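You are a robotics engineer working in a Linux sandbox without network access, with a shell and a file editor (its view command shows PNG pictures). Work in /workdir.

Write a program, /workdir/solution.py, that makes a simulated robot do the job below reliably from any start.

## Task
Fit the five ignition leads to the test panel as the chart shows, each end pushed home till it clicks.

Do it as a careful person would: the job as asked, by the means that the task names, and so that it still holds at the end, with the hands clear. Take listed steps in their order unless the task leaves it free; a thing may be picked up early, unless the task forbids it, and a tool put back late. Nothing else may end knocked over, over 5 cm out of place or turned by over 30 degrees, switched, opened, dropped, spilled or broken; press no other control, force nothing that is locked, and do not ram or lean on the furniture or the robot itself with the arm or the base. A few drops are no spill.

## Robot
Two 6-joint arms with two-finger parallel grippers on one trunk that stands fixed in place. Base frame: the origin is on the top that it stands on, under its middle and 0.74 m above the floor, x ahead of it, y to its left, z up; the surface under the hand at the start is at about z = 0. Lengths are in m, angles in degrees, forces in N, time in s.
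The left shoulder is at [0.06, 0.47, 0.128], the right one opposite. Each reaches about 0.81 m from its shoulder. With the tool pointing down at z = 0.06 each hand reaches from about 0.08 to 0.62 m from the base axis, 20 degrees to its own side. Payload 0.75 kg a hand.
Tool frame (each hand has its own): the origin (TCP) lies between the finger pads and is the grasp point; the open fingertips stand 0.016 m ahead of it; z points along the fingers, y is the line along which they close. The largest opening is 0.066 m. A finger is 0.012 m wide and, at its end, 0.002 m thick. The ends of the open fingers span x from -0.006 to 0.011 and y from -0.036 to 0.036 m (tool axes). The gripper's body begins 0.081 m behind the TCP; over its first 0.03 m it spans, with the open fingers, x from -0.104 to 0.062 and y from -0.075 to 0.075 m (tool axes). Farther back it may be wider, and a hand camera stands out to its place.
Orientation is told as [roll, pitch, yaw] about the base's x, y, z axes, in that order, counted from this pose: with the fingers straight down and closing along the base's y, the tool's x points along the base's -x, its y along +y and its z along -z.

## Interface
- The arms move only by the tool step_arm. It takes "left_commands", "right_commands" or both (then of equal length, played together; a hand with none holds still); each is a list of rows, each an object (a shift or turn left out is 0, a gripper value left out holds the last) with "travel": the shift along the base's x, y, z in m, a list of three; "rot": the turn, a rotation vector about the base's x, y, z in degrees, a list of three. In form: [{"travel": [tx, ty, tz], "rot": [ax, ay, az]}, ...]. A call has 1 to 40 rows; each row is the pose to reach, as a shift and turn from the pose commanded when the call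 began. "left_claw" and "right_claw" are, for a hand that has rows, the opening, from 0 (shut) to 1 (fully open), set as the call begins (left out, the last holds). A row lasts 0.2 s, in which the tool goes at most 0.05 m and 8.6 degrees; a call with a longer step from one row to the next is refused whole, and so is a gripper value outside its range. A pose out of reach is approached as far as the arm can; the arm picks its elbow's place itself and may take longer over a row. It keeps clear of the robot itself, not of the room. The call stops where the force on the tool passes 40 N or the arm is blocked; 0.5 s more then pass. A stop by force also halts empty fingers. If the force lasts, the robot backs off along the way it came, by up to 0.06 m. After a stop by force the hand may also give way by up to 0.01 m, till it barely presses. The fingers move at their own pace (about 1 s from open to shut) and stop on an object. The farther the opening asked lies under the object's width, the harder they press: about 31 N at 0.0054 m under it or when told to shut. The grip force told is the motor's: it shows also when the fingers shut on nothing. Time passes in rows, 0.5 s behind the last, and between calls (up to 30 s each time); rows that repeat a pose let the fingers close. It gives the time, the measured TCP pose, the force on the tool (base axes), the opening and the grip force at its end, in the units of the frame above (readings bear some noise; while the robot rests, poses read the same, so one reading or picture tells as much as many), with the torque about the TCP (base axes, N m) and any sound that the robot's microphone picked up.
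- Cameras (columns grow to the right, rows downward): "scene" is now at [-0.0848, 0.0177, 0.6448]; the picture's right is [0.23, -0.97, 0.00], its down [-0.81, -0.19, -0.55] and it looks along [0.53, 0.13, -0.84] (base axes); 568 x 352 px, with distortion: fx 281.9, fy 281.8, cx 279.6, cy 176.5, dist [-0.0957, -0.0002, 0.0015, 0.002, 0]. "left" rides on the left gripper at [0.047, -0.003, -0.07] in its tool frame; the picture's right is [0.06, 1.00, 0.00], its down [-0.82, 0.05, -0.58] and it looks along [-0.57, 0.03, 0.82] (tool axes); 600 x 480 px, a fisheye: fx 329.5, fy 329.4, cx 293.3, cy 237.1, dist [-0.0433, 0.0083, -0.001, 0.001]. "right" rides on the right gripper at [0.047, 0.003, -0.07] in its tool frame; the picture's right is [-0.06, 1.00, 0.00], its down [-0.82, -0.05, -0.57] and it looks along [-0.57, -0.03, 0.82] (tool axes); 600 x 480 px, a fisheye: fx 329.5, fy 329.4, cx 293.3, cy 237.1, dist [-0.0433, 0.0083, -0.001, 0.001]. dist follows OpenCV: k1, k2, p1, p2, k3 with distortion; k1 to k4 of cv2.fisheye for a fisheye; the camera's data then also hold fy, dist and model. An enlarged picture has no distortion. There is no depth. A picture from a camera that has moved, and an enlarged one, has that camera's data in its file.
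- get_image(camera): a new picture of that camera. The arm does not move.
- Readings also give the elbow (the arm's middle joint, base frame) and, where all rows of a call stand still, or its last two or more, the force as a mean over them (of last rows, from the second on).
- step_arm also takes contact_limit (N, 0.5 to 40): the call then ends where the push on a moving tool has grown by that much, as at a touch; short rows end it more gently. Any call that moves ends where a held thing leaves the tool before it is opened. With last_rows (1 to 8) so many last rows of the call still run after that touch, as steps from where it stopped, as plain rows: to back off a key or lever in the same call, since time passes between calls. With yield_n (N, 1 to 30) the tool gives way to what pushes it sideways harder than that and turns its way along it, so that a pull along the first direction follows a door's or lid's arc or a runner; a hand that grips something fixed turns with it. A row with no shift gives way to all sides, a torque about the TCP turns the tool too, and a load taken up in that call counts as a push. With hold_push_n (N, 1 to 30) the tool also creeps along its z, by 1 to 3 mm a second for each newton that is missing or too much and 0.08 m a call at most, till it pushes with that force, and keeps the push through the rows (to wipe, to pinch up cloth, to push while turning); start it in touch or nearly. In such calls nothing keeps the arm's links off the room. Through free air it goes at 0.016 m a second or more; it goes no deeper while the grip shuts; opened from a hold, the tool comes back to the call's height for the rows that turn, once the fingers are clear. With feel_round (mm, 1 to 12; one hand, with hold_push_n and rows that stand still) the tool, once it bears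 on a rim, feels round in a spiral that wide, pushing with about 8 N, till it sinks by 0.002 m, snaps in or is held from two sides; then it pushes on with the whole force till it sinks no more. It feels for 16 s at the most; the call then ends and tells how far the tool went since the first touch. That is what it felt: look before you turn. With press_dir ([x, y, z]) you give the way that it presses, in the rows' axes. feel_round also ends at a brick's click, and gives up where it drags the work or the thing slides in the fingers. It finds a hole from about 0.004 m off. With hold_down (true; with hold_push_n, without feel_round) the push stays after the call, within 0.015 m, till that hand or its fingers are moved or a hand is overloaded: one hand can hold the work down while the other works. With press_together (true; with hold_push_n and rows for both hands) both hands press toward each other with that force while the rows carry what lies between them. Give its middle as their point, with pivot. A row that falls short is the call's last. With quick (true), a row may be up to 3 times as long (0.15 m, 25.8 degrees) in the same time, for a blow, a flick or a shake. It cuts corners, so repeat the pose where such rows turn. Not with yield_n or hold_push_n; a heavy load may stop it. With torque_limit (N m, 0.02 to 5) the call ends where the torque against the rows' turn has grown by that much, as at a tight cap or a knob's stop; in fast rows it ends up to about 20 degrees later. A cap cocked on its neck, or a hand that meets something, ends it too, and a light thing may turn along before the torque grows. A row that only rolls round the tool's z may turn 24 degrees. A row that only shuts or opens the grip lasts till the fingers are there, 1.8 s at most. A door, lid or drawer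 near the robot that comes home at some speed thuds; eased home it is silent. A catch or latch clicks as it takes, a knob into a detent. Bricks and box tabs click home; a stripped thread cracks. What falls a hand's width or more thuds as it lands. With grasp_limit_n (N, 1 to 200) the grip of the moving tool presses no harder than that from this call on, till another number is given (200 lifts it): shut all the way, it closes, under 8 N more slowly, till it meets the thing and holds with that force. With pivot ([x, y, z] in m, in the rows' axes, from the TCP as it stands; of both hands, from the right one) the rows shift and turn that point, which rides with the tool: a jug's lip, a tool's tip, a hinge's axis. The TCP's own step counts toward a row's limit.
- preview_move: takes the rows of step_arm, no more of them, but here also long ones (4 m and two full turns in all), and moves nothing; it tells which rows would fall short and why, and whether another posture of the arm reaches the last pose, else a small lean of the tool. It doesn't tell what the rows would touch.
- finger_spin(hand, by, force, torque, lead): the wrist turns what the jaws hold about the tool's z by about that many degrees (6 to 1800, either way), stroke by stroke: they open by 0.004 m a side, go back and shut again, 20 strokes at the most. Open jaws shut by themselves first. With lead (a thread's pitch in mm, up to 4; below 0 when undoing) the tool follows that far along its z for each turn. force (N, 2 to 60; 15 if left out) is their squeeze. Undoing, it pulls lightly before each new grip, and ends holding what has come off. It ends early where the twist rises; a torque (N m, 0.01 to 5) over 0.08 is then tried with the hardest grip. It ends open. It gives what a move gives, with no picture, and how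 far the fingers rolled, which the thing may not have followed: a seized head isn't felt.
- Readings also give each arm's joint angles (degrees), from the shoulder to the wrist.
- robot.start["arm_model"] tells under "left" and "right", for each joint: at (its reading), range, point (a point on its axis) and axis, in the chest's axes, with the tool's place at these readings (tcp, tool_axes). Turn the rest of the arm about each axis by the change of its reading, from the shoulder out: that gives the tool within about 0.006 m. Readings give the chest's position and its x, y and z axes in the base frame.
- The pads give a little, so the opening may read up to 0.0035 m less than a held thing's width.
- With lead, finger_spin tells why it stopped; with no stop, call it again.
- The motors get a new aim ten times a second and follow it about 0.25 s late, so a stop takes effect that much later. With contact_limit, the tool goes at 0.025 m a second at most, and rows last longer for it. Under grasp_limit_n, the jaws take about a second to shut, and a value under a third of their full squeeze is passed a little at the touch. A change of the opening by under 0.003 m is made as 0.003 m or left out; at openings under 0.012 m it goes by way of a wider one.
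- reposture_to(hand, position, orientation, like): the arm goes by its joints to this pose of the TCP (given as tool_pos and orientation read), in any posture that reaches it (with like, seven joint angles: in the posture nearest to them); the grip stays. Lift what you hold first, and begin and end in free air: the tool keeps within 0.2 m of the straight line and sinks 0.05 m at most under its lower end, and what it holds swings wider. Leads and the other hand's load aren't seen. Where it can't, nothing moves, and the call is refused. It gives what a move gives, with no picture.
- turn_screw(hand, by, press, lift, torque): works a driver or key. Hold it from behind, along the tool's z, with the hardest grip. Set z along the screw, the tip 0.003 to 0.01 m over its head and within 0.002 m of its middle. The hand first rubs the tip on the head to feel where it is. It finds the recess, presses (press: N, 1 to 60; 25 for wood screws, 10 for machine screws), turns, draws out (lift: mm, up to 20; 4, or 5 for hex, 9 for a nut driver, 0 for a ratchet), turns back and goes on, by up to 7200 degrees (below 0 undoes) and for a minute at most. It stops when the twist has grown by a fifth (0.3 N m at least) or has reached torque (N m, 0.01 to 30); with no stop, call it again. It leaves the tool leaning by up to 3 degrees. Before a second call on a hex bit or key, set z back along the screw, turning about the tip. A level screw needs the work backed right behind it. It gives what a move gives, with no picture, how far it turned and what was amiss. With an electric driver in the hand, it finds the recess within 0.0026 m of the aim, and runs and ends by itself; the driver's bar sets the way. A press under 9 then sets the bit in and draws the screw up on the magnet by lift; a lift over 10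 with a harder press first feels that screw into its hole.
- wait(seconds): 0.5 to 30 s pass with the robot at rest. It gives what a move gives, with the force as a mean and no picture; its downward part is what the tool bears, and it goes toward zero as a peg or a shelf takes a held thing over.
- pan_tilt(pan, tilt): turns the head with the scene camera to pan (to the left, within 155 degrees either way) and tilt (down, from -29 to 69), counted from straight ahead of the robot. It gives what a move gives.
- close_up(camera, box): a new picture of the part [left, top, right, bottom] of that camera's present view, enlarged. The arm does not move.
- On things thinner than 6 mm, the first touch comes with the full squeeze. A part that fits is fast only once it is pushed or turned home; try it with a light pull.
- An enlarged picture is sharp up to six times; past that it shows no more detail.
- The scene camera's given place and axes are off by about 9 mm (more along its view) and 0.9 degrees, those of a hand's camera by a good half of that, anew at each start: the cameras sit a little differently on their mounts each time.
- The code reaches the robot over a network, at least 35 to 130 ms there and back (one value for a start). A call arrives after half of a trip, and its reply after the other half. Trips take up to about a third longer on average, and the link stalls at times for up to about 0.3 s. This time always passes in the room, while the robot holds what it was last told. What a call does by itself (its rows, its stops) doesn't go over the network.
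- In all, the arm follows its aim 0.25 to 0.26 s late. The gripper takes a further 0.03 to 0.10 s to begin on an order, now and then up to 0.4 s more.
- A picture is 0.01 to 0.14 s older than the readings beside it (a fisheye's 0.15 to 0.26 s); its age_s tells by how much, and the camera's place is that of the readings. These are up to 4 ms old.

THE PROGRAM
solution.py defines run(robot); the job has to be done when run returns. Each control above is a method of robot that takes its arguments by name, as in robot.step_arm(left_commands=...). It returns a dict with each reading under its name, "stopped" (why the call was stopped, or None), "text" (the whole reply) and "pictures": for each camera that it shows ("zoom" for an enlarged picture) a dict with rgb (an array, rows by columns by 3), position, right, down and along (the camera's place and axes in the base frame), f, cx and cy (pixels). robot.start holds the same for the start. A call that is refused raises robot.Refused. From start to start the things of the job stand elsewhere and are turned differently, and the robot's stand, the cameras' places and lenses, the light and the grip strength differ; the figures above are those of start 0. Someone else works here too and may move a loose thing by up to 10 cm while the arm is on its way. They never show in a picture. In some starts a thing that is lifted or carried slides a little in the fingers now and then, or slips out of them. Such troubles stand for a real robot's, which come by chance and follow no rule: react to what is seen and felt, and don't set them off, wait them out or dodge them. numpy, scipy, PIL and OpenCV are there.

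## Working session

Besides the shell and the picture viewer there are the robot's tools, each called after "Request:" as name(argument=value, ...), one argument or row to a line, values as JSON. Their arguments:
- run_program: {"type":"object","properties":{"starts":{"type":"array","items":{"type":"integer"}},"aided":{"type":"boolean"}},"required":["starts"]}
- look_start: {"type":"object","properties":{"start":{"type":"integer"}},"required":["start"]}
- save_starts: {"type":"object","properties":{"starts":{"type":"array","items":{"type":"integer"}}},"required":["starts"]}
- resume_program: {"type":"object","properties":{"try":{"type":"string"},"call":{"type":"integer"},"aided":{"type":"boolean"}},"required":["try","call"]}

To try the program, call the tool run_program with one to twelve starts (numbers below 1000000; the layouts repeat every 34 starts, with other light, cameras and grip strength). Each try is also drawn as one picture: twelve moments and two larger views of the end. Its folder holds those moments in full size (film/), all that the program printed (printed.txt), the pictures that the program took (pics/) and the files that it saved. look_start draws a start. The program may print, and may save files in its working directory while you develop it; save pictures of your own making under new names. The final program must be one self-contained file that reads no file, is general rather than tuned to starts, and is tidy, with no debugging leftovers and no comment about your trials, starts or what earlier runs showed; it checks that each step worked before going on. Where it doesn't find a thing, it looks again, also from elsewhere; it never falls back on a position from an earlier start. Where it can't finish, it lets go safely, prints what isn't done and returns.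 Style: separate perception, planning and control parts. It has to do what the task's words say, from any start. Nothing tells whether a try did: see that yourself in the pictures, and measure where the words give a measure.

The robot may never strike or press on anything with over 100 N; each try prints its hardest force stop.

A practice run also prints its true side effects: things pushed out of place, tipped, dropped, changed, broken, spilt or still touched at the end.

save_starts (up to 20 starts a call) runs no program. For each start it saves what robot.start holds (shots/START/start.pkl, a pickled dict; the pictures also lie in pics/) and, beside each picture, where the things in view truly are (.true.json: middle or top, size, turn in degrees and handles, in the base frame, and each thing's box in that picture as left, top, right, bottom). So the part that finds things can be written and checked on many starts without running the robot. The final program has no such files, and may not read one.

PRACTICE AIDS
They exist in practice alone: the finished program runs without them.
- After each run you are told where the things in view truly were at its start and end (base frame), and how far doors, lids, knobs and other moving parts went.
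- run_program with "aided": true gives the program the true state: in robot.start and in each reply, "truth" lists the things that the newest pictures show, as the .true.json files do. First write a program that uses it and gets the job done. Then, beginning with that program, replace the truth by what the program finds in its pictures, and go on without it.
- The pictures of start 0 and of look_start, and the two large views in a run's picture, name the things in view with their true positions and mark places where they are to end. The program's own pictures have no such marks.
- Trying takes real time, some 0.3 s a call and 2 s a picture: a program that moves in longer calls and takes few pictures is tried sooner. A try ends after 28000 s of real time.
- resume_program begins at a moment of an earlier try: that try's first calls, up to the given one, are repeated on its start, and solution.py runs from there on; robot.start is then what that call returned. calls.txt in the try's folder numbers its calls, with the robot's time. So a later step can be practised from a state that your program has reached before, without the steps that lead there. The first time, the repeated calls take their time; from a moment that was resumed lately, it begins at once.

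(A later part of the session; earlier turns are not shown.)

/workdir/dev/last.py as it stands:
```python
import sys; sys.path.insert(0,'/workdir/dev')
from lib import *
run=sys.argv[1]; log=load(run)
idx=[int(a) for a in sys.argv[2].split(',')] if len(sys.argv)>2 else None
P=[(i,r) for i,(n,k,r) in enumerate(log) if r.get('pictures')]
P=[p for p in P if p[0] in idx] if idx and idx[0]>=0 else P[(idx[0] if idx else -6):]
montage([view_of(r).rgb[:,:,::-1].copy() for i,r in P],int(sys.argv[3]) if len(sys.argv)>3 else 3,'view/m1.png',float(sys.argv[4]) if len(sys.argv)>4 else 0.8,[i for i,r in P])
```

```bash
cd /workdir && cat runs/020_start4/notes.txt
```

```text
[3] 16 d [ 0.1  0.1 -0.1 -0.  -0.1  0.3] [-18.4  -0.1  -2.3] [-18.0, 0.9, -1.9] [-0.07, 0.45, 0.13] 103.2  []
[4] (22, array([0.8, 0.6, 0.2])) d [ 0.3  0.   0.1 -0.  -0.1  0.2] [-22.7   1.3  -4.9] [1.0, -0.3, 0.7] [0.04, -0.02, 0.03] 106.7 stopped in row 15 (left hand): the arm was blocked; the comm []
[5] (26, array([0.8, 0.6, 0.2])) d [ 1.3  0.2  0.4 -1.4  2.2 -1.9] [-14.9 -10.1   0.7] [-0.5, -0.6, -1.7] [-0.03, 0.11, 0.12] 110.3 stopped in row 15 (left hand): the arm was blocked; the comm []
[6] (30, array([0.8, 0.6, 0.2])) d [ 2.2  0.9  0.2 -2.9  4.4 -4.2] [-11.9 -13.1  -1.2] [-0.6, -0.7, -2.6] [-0.1, 0.16, 0.11] 113.8 stopped in row 15 (left hand): the arm was blocked; the comm []
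[7] (34, array([0.7, 0.7, 0.2])) d [ 3.1  1.1 -0.  -4.9  7.2 -5.6] [ -8.7 -16.6  -3.4] [2.2, -2.3, -3.2] [0.07, 0.18, 0.21] 117.2 stopped in row 15 (left hand): the arm was blocked; the comm []
[8] wait d [ 3.1  1.2 -0.  -5.   7.1 -5.4] [ 1.2 -1.  -3.9] [1.4, -1.3, -3.8] [-0.13, 0.03, 0.21] 118.9  []
[9] plain d [ 3.1  1.2 -0.  -5.   7.1 -5.4] [ 1.1 -0.9 -3.6] [-0.1, -0.9, -3.5] [-0.12, 0.01, 0.22] 120.3  []
[10] plain d [ 3.1  1.2 -0.  -5.   7.1 -5.3] [ 0.9 -1.  -3.2] [0.9, -1.0, -2.7] [-0.14, 0.0, 0.22] 121.8  []
[11] 16 d [ 1.7  0.3  1.  -0.5 -0.4  0.2] [-16.7  -1.   -4.1] [-17.7, -1.4, -4.2] [-0.2, 0.39, 0.3] 124.0  []
[12] ('rows', 22, array([0.8, 0.6, 0.2])) d [ 1.8  0.1  1.2 -0.4 -0.4  0. ] [-23.2   0.2  -4.5] [0.7, -0.1, -1.1] [0.1, -0.05, 0.14] 125.6 stopped in row 5 (left hand): the arm was blocked; the comma []
[13] ('rows', 26, array([0.8, 0.6, 0.2])) d [ 2.1  0.4  1.  -1.   0.7 -0.5] [-7.9 -7.4  2.3] [-10.2, -8.8, 1.5] [0.19, 0.04, 0.44] 127.3  []
[14] ('rows', 30, array([0.8, 0.6, 0.2])) d [ 2.6  0.4  0.6 -1.5  1.4 -1.9] [-16.  -10.9  -0.2] [0.8, 1.1, -1.1] [0.07, 0.01, 0.12] 128.9 stopped in row 5 (left hand): the arm was blocked; the comma []
[15] ('rows', 34, array([0.7, 0.7, 0.2])) d [ 2.9  0.7  0.5 -2.5  2.3 -2.2] [ -5.2 -11.3   0.1] [-7.0, -12.1, -0.7] [0.23, 0.05, 0.59] 130.5  []
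[16] back d [ 2.7  0.   0.2 -2.6  3.7 -2.1] [13.4 12.2  4.1] [14.2, 11.4, 3.7] [0.06, -0.42, 0.28] 132.8  []
```

```bash
cd /workdir && python dev/last.py 014_start4 42,71,112,152,183,191,185,168 4 0.55; cat src/c_panel.py | sed -n 60,243p
```

```text
def locate_camera_on_hand(view, nominal, opening):
    """The hand camera's pose in the tool frame from the outline of the fingers, or None."""
    points, tangents = finger_edges(opening)
    _, normals = normals_of(view, points, tangents, nominal)
    grid = np.arange(-15, 15.1, 1.25) * MM
    shifts = np.array(list(itertools.product(grid, grid, grid[::2]))) @ nominal.R.T
    pixels = view.project(points[None] - shifts[:, None], nominal)
    coarse, gap = log_value(view, view.f[0] / 250), view.f[0] / 150
    contrast = sample(coarse, pixels + gap * normals) - sample(coarse, pixels - gap * normals)
    x = np.r_[shifts[np.clip(contrast, -0.4, 0.4).mean(1).argmax()], 0, 0, 0]
    image = blur(view.rgb, 0.6)
    for reach in (6, 3, 2):
        edges, strength = nearest_edges(image, view.project(points, nominal.moved(x[:3], x[3:])), normals, reach)

        def misses(x):
            return np.sum((view.project(points, nominal.moved(x[:3], x[3:])) - edges) * normals, 1)

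        x = solve(lambda x: np.r_[robust(misses(x), reach / 4) * np.minimum(strength / 20, 1), x[3:] / 0.008], x)
    found = (np.abs(misses(x)) < 0.7) & (strength > 10)
    return nominal.moved(x[:3], x[3:]) if found.mean() > 0.75 else None


def guess_panel(view):
    """Rough pose of the panel from its red, yellow, green and blue parts."""
    r, g, b = np.moveaxis(np.log(blur(view.rgb, 0.8) + 12), 2, 0)
    tints = {"red": np.minimum(r - g, 0.7) - 2 * np.maximum(g - b - 0.25, 0), "yellow": np.minimum(r, g) - b,
             "green": g - np.maximum(r, b), "blue": b - r}
    marks = [("red", SOCKETS["coil"] + [0.02, y, 0.012]) for y in (-0.014, 0.014)]
    marks += [("red", SOCKETS["middle"] + [0.02, y, z]) for y, z in ((0.015, 0.03), (-0.03, 0.012))]
    marks += [(name, SOCKETS[name] + [0.006, 0, 0.006]) for name in ("yellow", "green", "blue")]
    marks += [("blue", np.array([0.025, y, 0.005])) for y in np.linspace(-0.1, 0.24, 5)]
    x, y = np.meshgrid(np.arange(0.22, 0.62, 0.003), np.arange(-0.35, 0.25, 0.003))
    places = np.stack([x, y, 0 * x], -1)
    score = sum(sample(np.clip(tints[tint], 0, 0.7), view.project(places + mark)) for tint, mark in marks)
    return Pose(places.reshape(-1, 3)[blur(score, 1).argmax()], np.eye(3))


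def hole_candidates(view, panel, names, slack):
    """Dark discs with a lighter rim in the plane of the sockets: (panel-frame place, radius, score)."""
    cell = 0.4 * MM
    places = np.array([SOCKETS[name] for name in names])
    low, high = places.min(0) - slack - 9 * MM, places.max(0) + slack + 9 * MM
    y, z = np.meshgrid(np.arange(low[1], high[1], cell), np.arange(low[2], high[2], cell))
    plane = np.stack([0 * y + places[:, 0].mean(), y, z], -1)
    pixels = view.project(panel.apply(plane))
    flat = sample(log_value(view), pixels)
    inner, rim = blur(flat, 1), cv2.dilate(flat, np.ones((3, 3), np.uint8))
    angles = np.linspace(0, 2 * np.pi, 16, endpoint=False)

    def ring(image, radius):
        return np.array([np.roll(image, (round(radius / cell * np.sin(a)), round(radius / cell * np.cos(a))), (0, 1))
                         for a in angles])

    found = []
    for radius in {hole_radius(name) for name in names}:
        steps = np.sort(ring(rim, radius + 0.5 * MM) - ring(inner, radius - 1.2 * MM), 0)
        score = blur(np.minimum(steps[2:9].mean(0), 1.5) * view.shows(pixels, 4), 1)
        peaks = (score == ndimage.maximum_filter(score, 15)) & (score > 0.15)
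        found += [(plane[i, j], radius, score[i, j]) for i, j in zip(*np.nonzero(peaks))]
    return found


def match_holes(view, panel, names, slack):
    """Pixels of the sockets, by the shift of their pattern that explains most dark discs."""
    holes = hole_candidates(view, panel, names, slack)
    pairs = [(name, (place - SOCKETS[name])[1:], place, min(score, 0.6)) for name in names
             for place, radius, score in holes
             if radius == hole_radius(name) and norm((place - SOCKETS[name])[1:]) < slack]
    best, best_score = {}, 0.0
    for _, shift, _, _ in pairs:
        chosen = {}
        for name, other, place, score in pairs:
            score *= 1 - (norm(other - shift) / (2 * MM + slack / 4)) ** 2
            if score > chosen.get(name, (0.0,))[0]:
                chosen[name] = score, place
        total = sum(score for score, _ in chosen.values()) * (1 - 0.3 * (norm(shift) / slack) ** 2)
        if total > best_score:
            best, best_score = chosen, total
    return {name: view.project(panel.apply(place)) for name, (_, place) in best.items()}


@dataclass
class Sighting:
    """Rims of sockets in one picture: panel-frame points and the edges that were found for them."""
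    view: View
    camera: Pose
    names: list
    points: np.ndarray
    edges: np.ndarray
    normals: np.ndarray

    def misses(self, camera_in_panel):
        return np.sum((self.view.project(self.points, camera_in_panel) - self.edges) * self.normals, 1)

    def linearised(self):
        """Six misses, and their slopes by the camera's pose, that stand for all; rims may look too wide or narrow."""
        misses = self.misses(self.camera)
        slopes = [(self.misses(self.camera.moved(step[:3], step[3:])) - misses) / 1e-5 for step in 1e-5 * np.eye(6)]
        table = np.r_[np.c_[np.ones_like(misses), np.transpose(slopes), misses], [3 * np.eye(8)[0]]]
        reduced = np.linalg.qr(table, mode="r")[1:7]
        return reduced[:, 1:7], reduced[:, 7]


def sight_sockets(view, hidden, panel, names, slack, doubt):
    """Fit the camera's pose in the panel frame to the rims of the sockets; None if none is seen.

    doubt is the spread (m, rad) of the pose that the view and the panel imply."""
    prior = panel.inverse() @ view.pose
    names = [name for name in names if view.shows(view.project(SOCKETS[name], prior), -60)]
    centres = match_holes(view, panel, names, slack) if names else {}
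    if not centres:
        return None
    spread = np.repeat(doubt, 3)
    places, pixels = np.array([SOCKETS[name] for name in centres]), np.array(list(centres.values()))
    scale = view.f[0] / norm(places.mean(0) - prior.p) * MM
    x = np.zeros(6)
    for width in (4.0, 0.7):
        x = solve(lambda x: np.r_[3 * robust(view.project(places, prior.moved(x[:3], x[3:])) - pixels,
                                             width * scale).ravel(), x / spread], x)
    angles = np.linspace(0, 2 * np.pi, 36, endpoint=False)
    circle = np.c_[0 * angles, np.cos(angles), np.sin(angles)]
    points = np.concatenate([SOCKETS[name] + hole_radius(name) * circle for name in names])
    tangents = np.tile(np.cross(X_AXIS, circle), (len(names), 1))
    image = blur(view.rgb, 0.6).max(2)
    usable = np.repeat([name in centres for name in names], len(angles))
    for reach in (max(1.2 * scale, 2), max(0.6 * scale, 1.5), max(0.4 * scale, 1.5)):
        rims, normals = normals_of(view, points, tangents, prior.moved(x[:3], x[3:]))
        edges, strength = nearest_edges(image, rims, normals, round(reach * 2) / 2)
        clear = (strength > 5) & view.shows(rims, 4) & ~sample(hidden, [rims, rims + 4 * normals]).any(0)
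        usable = usable & clear
        seen = Sighting(view, prior, names, points[usable], edges[usable], normals[usable])
        x = solve(lambda x: np.r_[robust(seen.misses(prior.moved(x[:3], x[3:])), reach / 3), x / spread], x)
        pose = prior.moved(x[:3], x[3:])
        close = np.abs(np.sum((view.project(points, pose) - edges) * normals, 1)) < max(0.7, reach / 3)
        good = (close & clear).reshape(len(names), -1)
        whole = good.mean(1) > 0.55
        usable = np.repeat(whole, len(angles))
        if not whole.any():
            return None
    usable &= good.ravel()
    return Sighting(view, pose, [name for name, ok in zip(names, whole) if ok],
                    points[usable], edges[usable], normals[usable])


class Calibration:
    """Where an arm truly is at given readings, learnt from what its camera sees of the sockets."""

    SPREAD = np.r_[15 * MM, 15 * MM, 2 * MM, 0.002, 0.002, 0.015,      # base against the panel
                   0.02, 0.012, 0.012, 0.04, 0.04, 0.04,                # joints
                   [1.5 * MM] * 3, [0.01] * 3]                          # tool
    JITTER = np.repeat([0.15 * MM, 0.001], 3)

    def __init__(self, nominal, panel):
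        self.nominal, self.panel, self.model = nominal, panel, nominal
        self.errors = np.zeros(len(self.SPREAD))
        self.fixes = []

    def arm(self, errors):
        x = errors * self.SPREAD
        base = self.panel.moved(x[:3], x[3:6]) @ self.panel.inverse()
        return self.nominal.corrected(base, x[6:12], ORIGIN.moved(x[12:15], x[15:]))

    def add(self, angles, mount, sighting):
        self.fixes.append((angles, mount, sighting.camera, *sighting.linearised()))
        self.focus(angles)

    def focus(self, posture):
        """Fit the model anew, trusting the sightings from near this posture most."""
        whiteners = []
        for angles, _, _, slopes, _ in self.fixes:
            jitter = slopes * self.JITTER * (1 + norm(angles - posture) / 0.3)
            whiteners.append(np.linalg.inv(np.linalg.cholesky(np.eye(6) + jitter @ jitter.T)))

        def residuals(errors):
            arm, to_panel = self.arm(errors), self.panel.inverse()
            misses = [whiten @ (slopes @ camera.to(to_panel @ arm.forward(angles) @ mount) + miss)
                      for whiten, (angles, mount, camera, slopes, miss) in zip(whiteners, self.fixes)]
            return np.r_[4 * robust(np.ravel(misses), 4), errors]

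        self.errors = least_squares(residuals, self.errors, max_nfev=25, ftol=1e-4).x
        self.model = self.arm(self.errors)
```

View /workdir/view/m1.png

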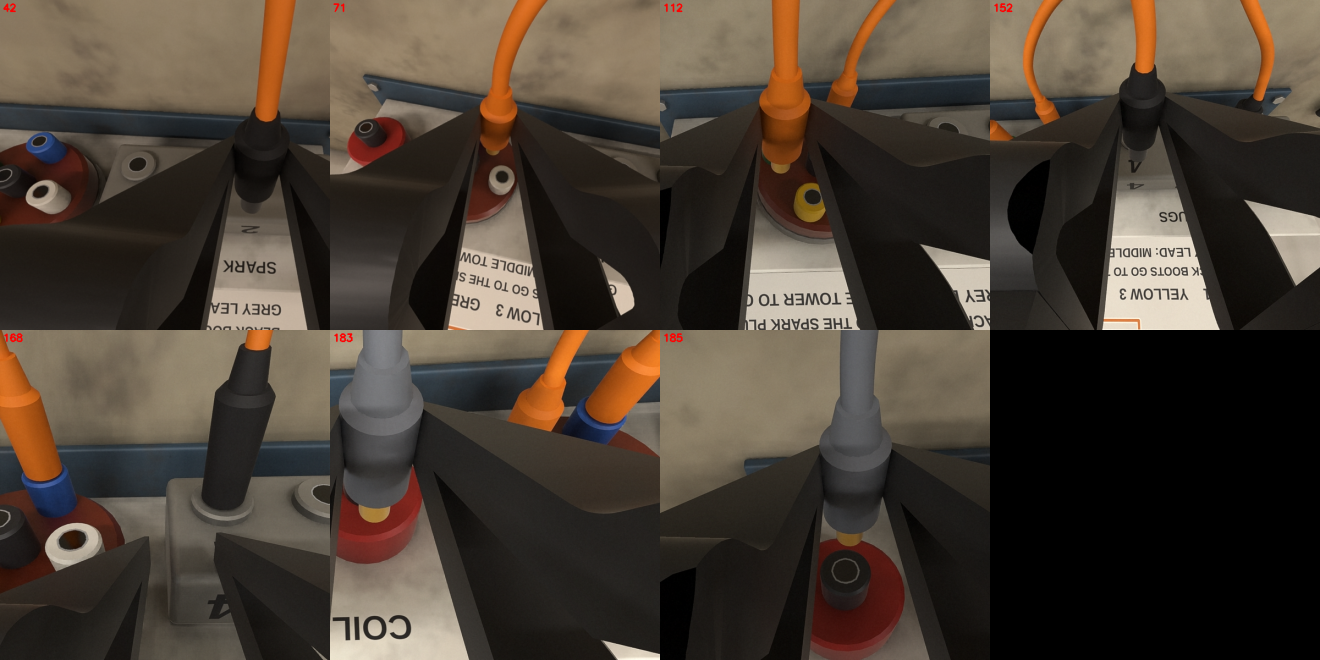

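```bash
cd /workdir && cat src/d_leads.py; sed -n 1,58p src/c_panel.py
```

```text
# ======================================================================================
# Perception: plugs and cables
# ======================================================================================

CABLE_OF = {"boot": "orange", "orange": "orange", "grey": "grey"}
UNTRACED = 28.0
NOSE_OF = {"boot": "nose", "orange": "brass", "grey": "brass"}


def ramp(x, low, high):
    return np.clip((x - low) / (high - low), 0, 1)


def bench_colour(pixels):
    """The commonest colour among the lighter of these pixels."""
    pixels = pixels.reshape(-1, 3)[::7]
    light = pixels.sum(1)
    return np.median(pixels[light > 0.55 * np.percentile(light, 80)], 0)


def materials(rgb, bench):
    """Soft masks of what the leads are made of, by colour relative to the bench."""
    r, g, b = np.moveaxis(np.log((rgb + 4) / (bench + 4)).astype(np.float32), -1, 0)
    red, yellow, light = r - g, g - b, (r + g + b) / 3
    warm, paint = ramp(red + yellow, 0.3, 0.7), ramp(-red, 0.17, 0.25)
    return {"orange": warm * ramp(red, 0.22, 0.4),
            "brass": ramp(yellow, 0.18, 0.36) * ramp(yellow - 2 * red, -0.08, 0.08),
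            "boot": ramp(-light, 0.55, 0.9) * (1 - warm) * (1 - paint),
            "nose": ramp(-light, 0.35, 0.65) * (1 - warm) * (1 - paint),
            "grey": ramp(-red - yellow, 0.11, 0.23) * (1 - paint) * ramp(light, -0.9, -0.65)}


def fill_hulls(mask, view, solids):
    """Paint the picture of each solid, given by its corners, into the mask."""
    for corners in solids:
        pixels = np.clip(view.project(np.reshape(corners, (-1, 3))), -8000, 8000)
        cv2.fillConvexPoly(mask, cv2.convexHull(np.round(pixels * 16).astype(np.int32)), 1, shift=4)
    return mask


def blank(view):
    return np.zeros(view.size[::-1], np.uint8)


def finger_mask(view, tool, opening):
    corners = np.stack([finger_corners(opening, z) for z in (16 * MM, -32 * MM)], 1)
    return fill_hulls(blank(view), view, tool.apply(corners))


class Silhouette:
    """Points on the outline of a plug in one picture, with their outward normals there."""

    def __init__(self, view, plug, hidden):
        depths, radii = plug.shape.profile.T
        eye = view.pose.p - plug.tip
        eye_depth = -eye @ plug.axis
        toward = eye + eye_depth * plug.axis
        distance = norm(toward)
        toward = toward / distance

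        def surface(depth, radius, angle):
            depth, radius, angle = (a[:, None] for a in np.broadcast_arrays(depth, radius, angle))
            return plug.at(depth) + radius * (np.cos(angle) * toward + np.sin(angle) * np.cross(plug.axis, toward))

        circle = np.linspace(-np.pi, np.pi, 40, endpoint=False)
        rings = [surface(depth, radius, circle) for depth, radius in zip(depths, radii)]
        self.mask = fill_hulls(blank(view), view, zip(rings, rings[1:]))
        points, tangents, places = [], [], []
        for k in range(len(depths) - 2):
            points.append(rings[k])
            tangents.append(unit(np.cross(plug.axis, rings[k] - plug.at(depths[k]))))
            places.append(np.full(len(circle), depths[k]))
            length = depths[k + 1] - depths[k]
            slope = (radii[k + 1] - radii[k]) / max(length, 1e-9)
            graze = (radii[k] - slope * (depths[k] - eye_depth)) / distance
            if length > 1.5 * MM and abs(graze) < 1:
                along = np.arange(0.5 * MM, length, MM)
                for angle in (np.arccos(graze), -np.arccos(graze)):
                    line = surface(depths[k] + along, radii[k] + slope * along, angle)
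                    points.append(line)
                    tangents.append(np.tile(unit(line[-1] - line[0]), (len(line), 1)))
                    places.append(depths[k] + along)
        points, places = np.concatenate(points), np.concatenate(places)
        pixels, normals = normals_of(view, points, np.concatenate(tangents))
        ahead, behind = sample(self.mask.astype(np.float32), [pixels + 1.8 * normals, pixels - 1.8 * normals])
        normals[ahead > behind] *= -1
        keep = (np.minimum(ahead, behind) < 0.15) & (np.maximum(ahead, behind) > 0.85) & view.shows(pixels, 4)
        keep &= ~sample(hidden, [pixels, pixels + 4 * normals]).any(0)
        self.points, self.normals, self.on_nose = points[keep], normals[keep], places[keep] < plug.shape.nose
        self.pivot = plug.middle

    def moved(self, shift, spin):
        return (self.points - self.pivot) @ turn(spin).T + self.pivot + shift


def grid(*spans):
    """All sums of steps along some directions; each span is (direction, half width, step)."""
    lines = [np.arange(-round(half / step), round(half / step) + 1)[:, None] * step * direction
             for direction, half, step in spans]
    return np.array([sum(steps) for steps in itertools.product(*lines)])


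class PlugFinder:
    """Fits the outline of a plug to one picture, of which the hidden part tells nothing."""

    def __init__(self, view, hidden):
        self.view, self.hidden = view, hidden
        self.image = blur(view.rgb, 0.6)
        self.masks = materials(self.image, bench_colour(self.image[hidden == 0]))

    def search(self, plug, shifts, spins, bias=0.0):
        """For each spin the shift at which the outline best encloses the plug's colour: (score, plug), best first."""
        gap = 1.2 * MM * self.view.pixels_per_metre(plug.middle)
        layers = blur(np.dstack([self.masks[plug.kind], self.masks[NOSE_OF[plug.kind]], 1 - self.hidden]), gap / 2)
        colours = blur(self.image, gap / 2)
        found = []
        for spin in spins:
            turned = plug.moved(0.0, spin)
            outline = Silhouette(self.view, turned, blank(self.view))
            if len(outline.points) < 30:
                continue
            pixels = self.view.project(outline.points[None] + shifts[:, None])
            sides = pixels - gap * outline.normals, pixels + gap * outline.normals
            inner, outer = (sample(layers, side) for side in sides)
            step = np.abs(sample(colours, sides[0]) - sample(colours, sides[1])).max(2)
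            contrast = np.where(outline.on_nose, (inner - outer)[..., 1], (inner - outer)[..., 0])
            lengthwise = unit(np.diff(self.view.project([turned.tip, turned.rear]), axis=0)[0])
            weights = (1 + 2 * np.abs(outline.normals @ lengthwise)) * inner[..., 2] * outer[..., 2]
            scores = np.sum(weights * (0.7 * contrast + 0.3 * ramp(step, 5, 35)), 1) / (weights.sum(1) + 40)
            scores -= bias * np.linalg.norm(shifts, axis=1)
            found.append((scores.max(), turned.moved(shifts[scores.argmax()], np.zeros(3))))
        return sorted(found, key=lambda pair: -pair[0]) or [(0.0, plug)]

    def refine(self, plug, doubts):
        """The share of the outline that fits the edges, and the plug so fitted; doubts(plug) adds what else is known."""
        scale = self.view.pixels_per_metre(plug.middle) * MM
        share = 0.0
        for reach in (1.2, 0.8, 0.5, 0.3):
            reach = max(round(2 * reach * scale) / 2, 2)
            outline = Silhouette(self.view, plug, self.hidden)
            if len(outline.points) < 30:
                return 0.0, plug
            edges, strength = nearest_edges(self.image, self.view.project(outline.points), outline.normals, reach)

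            def misses(x):
                return np.sum((self.view.project(outline.moved(x[:3], x[3:])) - edges) * outline.normals, 1)

            x = solve(lambda x: np.r_[robust(misses(x), reach / 4) * np.minimum(strength / 15, 1),
                                      doubts(plug.moved(x[:3], x[3:])), x[3:] @ plug.axis * 100], np.zeros(6))
            share = np.sum((np.abs(misses(x)) < 0.8) & (strength > 5)) / max(len(edges), 60)
            plug = plug.moved(x[:3], x[3:])
        return share, plug

    def best(self, plugs, doubts, unlikely=lambda plug: 0.0):
        """Of these rough places the one that fits best once it is refined, or None if none fits well."""
        rated = []
        for share, plug in (self.refine(plug, doubts) for plug in plugs):
            score = self.search(plug, np.zeros((1, 3)), np.zeros((1, 3)))[0][0]
            rated.append((score + share - unlikely(plug), score, share, plug))
        _, score, share, plug = max(rated, key=lambda entry: entry[0])
        note("    fit", round(score, 2), round(share, 2))
        return plug if score > 0.3 and share > 0.55 else None

    def lying(self, guess, slack):
        """The plug on the bench near the guess, or None."""
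        across, sight = unit(np.cross(Z_AXIS, guess.axis)), unit(guess.middle - self.view.pose.p)
        wide = grid((guess.axis, slack, 2 * MM), (across, slack, 2 * MM))
        fine = grid((guess.axis, 2 * MM, MM), (across, MM, MM), (sight, 12 * MM, 3 * MM))
        rough = [self.search(way, wide, grid((Z_AXIS, 0.3, 0.1)), bias=0.1 / slack)[0][1]
                 for way in (guess, guess.moved(0.0, np.pi * Z_AXIS))]
        return self.best([self.search(plug, fine, grid((Z_AXIS, 0.05, 0.05), (across, 0.15, 0.15)))[0][1] for plug in rough],
                         lambda plug: [plug.axis[2] / 0.08])

    def held(self, guess):
        """The plug between the fingers, or None; the view and the plugs are in the tool frame."""
        found = self.search(guess, grid((X_AXIS, 12 * MM, MM), (Z_AXIS, 9 * MM, 1.5 * MM)), grid((Y_AXIS, 0.42, 0.07)), 4)
        return self.best([guess] + [plug for _, plug in found[:3]],
                         lambda plug: [plug.middle[1] / (0.3 * MM), plug.axis[1] / 0.01],
                         lambda plug: norm(plug.axis - guess.axis) + 10 * norm(plug.middle - guess.middle))

    def clutter(self, points):
        """How much of a cable or plug is seen at these points."""
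        taken = np.minimum(self.masks["orange"] + self.masks["grey"] + self.masks["boot"], 1) * (1 - self.hidden)
        return sample(taken, self.view.project(points)[None])


class BenchMap:
    """The bench from above at the height of the plugs, with a soft mask for each material."""

    LEVEL, CELL, STEP = 7 * MM, MM, 5 * MM
    LOW, HIGH = np.array([-0.06, -0.62]), np.array([0.68, 0.68])

    def __init__(self, views, solids):
        x, y = np.meshgrid(*(np.arange(a, b, self.CELL) for a, b in zip(self.LOW, self.HIGH)), indexing="ij")
        places = np.stack([x, y, 0 * x + self.LEVEL], -1).astype(np.float32)
        self.seen = np.zeros(x.shape, bool)
        self.masks = {name: np.zeros(x.shape, np.float32) for name in ("orange", "brass", "boot", "nose", "grey")}
        for view in views:
            pixels = view.project(places)
            fresh = view.shows(pixels) & ~self.seen & (sample(fill_hulls(blank(view), view, solids), pixels) == 0)
            if fresh.sum() < 1000:
                continue
            rgb = sample(blur(view.rgb, 0.6), pixels)[fresh]
            for name, mask in materials(rgb, bench_colour(rgb)).items():
                self.masks[name][fresh] = mask
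            self.seen |= fresh
        self.masks["unseen"] = 1 - self.seen.astype(np.float32)
        taken = sum(self.masks[name] for name in ("orange", "boot", "grey")) > 0.6
        taken = cv2.morphologyEx(taken.astype(np.uint8), cv2.MORPH_OPEN, np.ones((3, 3), np.uint8))
        self.masks["room"] = cv2.distanceTransform(1 - taken, cv2.DIST_L2, 3) * self.CELL

    def cells(self, points):
        return ((np.asarray(points)[..., :2] - self.LOW) / self.CELL)[..., ::-1]

    def at(self, name, points):
        """A mask's values under an array of points."""
        cells = self.cells(points)
        count = cells.size // 2
        rows = np.resize(cells, (count // 1024 + 1, 1024, 2))
        return sample(self.masks[name], rows).ravel()[:count].reshape(cells.shape[:-1])

    def plug_scores(self, kind, middles, yaws):
        """How much a plug of this kind at each middle and yaw looks like what the map shows."""
        s = SHAPES[kind]
        along = np.c_[np.cos(yaws), np.sin(yaws)]
        across = along[:, ::-1] * [-1, 1]

        def share(name, first, last, *sides):
            back = np.linspace(first, last, 4) - (s.nose + s.shoulder) / 2
            offsets = np.stack([side * across - d * along for d in back for side in sides], 1)
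            return self.at(name, middles[:, None, None] + offsets[None]).mean(-1)

        nose_name, wide = NOSE_OF[kind], s.radius + 5 * MM
        body = share(kind, s.nose + 4 * MM, s.shoulder - 2 * MM, -5 * MM, 0, 5 * MM)
        nose = share(nose_name, 2 * MM, s.nose - 5 * MM, 0)
        tail = np.minimum(share(kind, s.shoulder, s.length - 2 * MM, 0),
                          share(CABLE_OF[kind], s.length + 3 * MM, s.length + 12 * MM, 0) + 0.3)
        flanks = share(kind, s.nose + 2 * MM, s.shoulder - 2 * MM, -wide, wide)
        waist = share(kind, s.shoulder + 7 * MM, s.length + 8 * MM, -8 * MM, 8 * MM)
        beyond = (share(nose_name, -9 * MM, -4 * MM, 0) + share(kind, 0, 6 * MM, -wide + 3 * MM, wide - 3 * MM)) / 2
        return body * (0.25 + 0.4 * nose + 0.35 * tail) - 0.25 * flanks - 0.2 * waist - 0.3 * beyond

    def plugs(self):
        found = []
        for kind in SHAPES:
            thick = cv2.erode((self.masks[kind] > 0.4).astype(np.uint8), np.ones((7, 7), np.uint8))
            middles = np.argwhere(thick[::2, ::2]) * 2 * self.CELL + self.LOW
            coarse = np.radians(np.arange(0, 360, 10))
            if not len(middles):
                continue
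            middles = middles[::len(middles) // 4000 + 1]
            scores = self.plug_scores(kind, middles, coarse)
            while scores.max() > 0.45:
                i, j = np.unravel_index(scores.argmax(), scores.shape)
                near = middles[i] + grid((X_AXIS[:2], 2 * MM, MM), (Y_AXIS[:2], 2 * MM, MM))
                yaws = coarse[j] + np.radians(np.arange(-10, 11, 2))
                fine = self.plug_scores(kind, near, yaws)
                weights = np.exp((fine - fine.max()) / 0.02)
                middle = np.r_[weights.sum(1) @ near / weights.sum(), SHAPES[kind].radius]
                axis = heading(np.degrees(weights.sum(0) @ yaws / weights.sum()))
                plug = Plug(kind, middle + axis * (SHAPES[kind].nose + SHAPES[kind].shoulder) / 2, axis)
                if fine.max() > 0.55:
                    found.append((fine.max(), plug))
                offset = middles - middle[:2]
                scores[(np.abs(offset @ axis[:2]) < 30 * MM) & (np.abs(offset @ [-axis[1], axis[0]]) < 10 * MM)] = 0
        return [plug for _, plug in sorted(found, key=lambda pair: -pair[0])]

    def follow(self, plug, length):
        """Likely courses of the cable that leaves a plug: per step their ends, directions, costs and parents."""
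        step, bends = self.STEP, np.radians([0, -7, 7, -15, 15, -27, 27])
        places, yaws, costs = plug.rear[None, :2], np.radians([yaw_of(-plug.axis)]), np.zeros(1)
        levels = [(places, yaws, costs, np.zeros(1, int))]
        while len(levels) * step < length:
            parents = np.repeat(np.arange(len(yaws)), len(bends))
            bend = np.tile(bends, len(yaws))
            yaws = yaws[parents] + bend
            along = np.c_[np.cos(yaws), np.sin(yaws)]
            places = places[parents] + step * along
            side = 1.5 * MM * along[:, ::-1] * [-1, 1]
            probes = np.stack([places + side, places - side, places - along * step / 2])
            cover = sum(self.at(name, probes) for name in {"boot", "grey", "orange", "unseen"})
            support = np.maximum(self.at(CABLE_OF[plug.kind], probes), 0.75 * np.minimum(cover, 1))
            costs = costs[parents] + (1 - support.mean(0)) + 1.5 * bend ** 2
            order = np.argsort(costs)
            keys = np.c_[np.round(places / (2.5 * MM)), np.round(yaws / 0.2)][order] @ [1e7, 1e3, 1]
            keep = order[np.sort(np.unique(keys, return_index=True)[1])[:700]]
            keep = keep[costs[keep] < costs[keep[0]] + 9]
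            places, yaws, costs = places[keep], yaws[keep], costs[keep]
            levels.append((places, yaws, costs, parents[keep]))
        return levels

    @staticmethod
    def course(levels, level, index):
        points = []
        for places, _, _, parents in levels[level::-1]:
            points.append(places[index])
            index = parents[index]
        return np.array(points[::-1])

    def link(self, first, second, spare):
        """The cheapest way to join two traces into one cable that looks longer by some steps: cost and course."""
        half = round(CABLE_LENGTH / 2 / self.STEP)
        places, yaws, costs, _ = first[half]
        meetings = []
        for level in range(half - 12, half + 8 + 2 * spare):
            others, other_yaws, other_costs, _ = second[level]
            gaps = cdist(places, others)
            m, n = np.nonzero(gaps < 10 * MM)
            total = (costs[m] + other_costs[n] + (gaps[m, n] / (4 * MM)) ** 2
                     + 6 * (1 + np.cos(yaws[m] - other_yaws[n])) + ((level - half - spare) / (5 + spare)) ** 2)
            meetings += [(total[k], m[k], level, n[k]) for k in np.argsort(total)[:1]]
        if not meetings:
            return np.inf, np.empty((0, 2))
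        cost, m, level, n = min(meetings)
        return cost, np.r_[self.course(first, half, m), self.course(second, level, n)[-2::-1]]

    def leads(self, plugs, raised=None):
        """Every pair of plugs that could be the ends of one lead. The raised one is up in a socket."""
        ends = plugs + [raised] * (raised is not None)
        traces = [self.follow(end, CABLE_LENGTH / 2 + 0.11) for end in ends]
        leads = []
        for (a, first), (b, second) in itertools.combinations(zip(ends, traces), 2):
            if {a.kind, b.kind} in ({"boot", "orange"}, {"grey"}) and norm(a.rear - b.rear) < CABLE_LENGTH + 0.06:
                cost, cable = self.link(first, second, 6 * (b is raised))
                leads.append(Lead((a, b), cable, min(cost, UNTRACED)))
        return leads


@dataclass(frozen=True, eq=False)
class Lead:
    ends: tuple
    cable: np.ndarray
    cost: float


def same_place(a, b):
    return a.kind == b.kind and norm(a.tip - b.tip) + norm(a.rear - b.rear) < 14 * MM


def best_pairing(leads):
    """The leads without a common end that explain the plugs best, and how well."""
    if not leads:
        return 0.0, []
    end = leads[0].ends[0]
    options = [best_pairing([lead for lead in leads if end not in lead.ends])]
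    for lead in leads:
        if end in lead.ends:
            gain, rest = best_pairing([other for other in leads if not set(other.ends) & set(lead.ends)])
            options.append((gain + UNTRACED + 3 - lead.cost, [lead] + rest))
    return max(options, key=lambda option: option[0])
# ======================================================================================
# Perception: edges, fingers and the panel
# ======================================================================================


def sample(image, pixels):
    """Bilinear samples of an image at an array of pixel positions with two leading axes."""
    pixels = np.asarray(pixels, np.float32)
    return cv2.remap(image, pixels[..., 0], pixels[..., 1], cv2.INTER_LINEAR,
                     borderMode=cv2.BORDER_REPLICATE)


def blur(image, sigma):
    return cv2.GaussianBlur(image.astype(np.float32), (0, 0), sigma)


def log_value(view, sigma=0.6):
    return np.log(blur(view.rgb, sigma).max(2) + 12)


def normals_of(view, points, tangents, pose=None):
    """Pixels of points on a curve, and the curve's normals in the picture."""
    pixels = view.project(points, pose)
    along = unit(view.project(points + 1e-4 * tangents, pose) - pixels)
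    return pixels, np.stack([along[..., 1], -along[..., 0]], -1)


def nearest_edges(image, pixels, normals, reach):
    """The strongest step near each pixel along its normal: rising in grey, any in colour."""
    steps = np.arange(-reach - 1, reach + 1.01, 0.5)
    profiles = sample(image, pixels[:, None] + steps[None, :, None] * normals[:, None])
    slope = profiles[:, 4:] - profiles[:, :-4]
    if slope.ndim == 3:
        slope = np.linalg.norm(slope, axis=2)
    steps = steps[2:-2]
    best = np.clip((slope * np.exp(-0.5 * (steps / reach) ** 2)).argmax(1), 1, len(steps) - 2)
    before, peak, after = (slope[np.arange(len(best)), best + k] for k in (-1, 0, 1))
    nudge = np.clip(0.5 * (before - after) / np.minimum(before - 2 * peak + after, -1e-6), -1, 1)
    return pixels + (steps[best] + 0.5 * nudge)[:, None] * normals, peak


def robust(residuals, scale):
    """Residuals whose squares add up to a Cauchy loss."""
    return np.sign(residuals) * np.sqrt(np.log1p((residuals / scale) ** 2))


def solve(residuals, start):
    return least_squares(residuals, start, x_scale=1e-3, max_nfev=30).x


def finger_edges(opening):
    points, tangents = [], []
    for side in (-1, 1):
        corners = (FINGER_OUTLINE + [0, opening / 2, 0]) * [1, side, 1]
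        for a, b, count in zip(corners, corners[1:], (14, 1, 8, 14)):
            points += [a + (b - a) * (k + 1) / (count + 1) for k in range(count)]
            tangents += [-side * unit(b - a)] * count
    return np.array(points), np.array(tangents)
```

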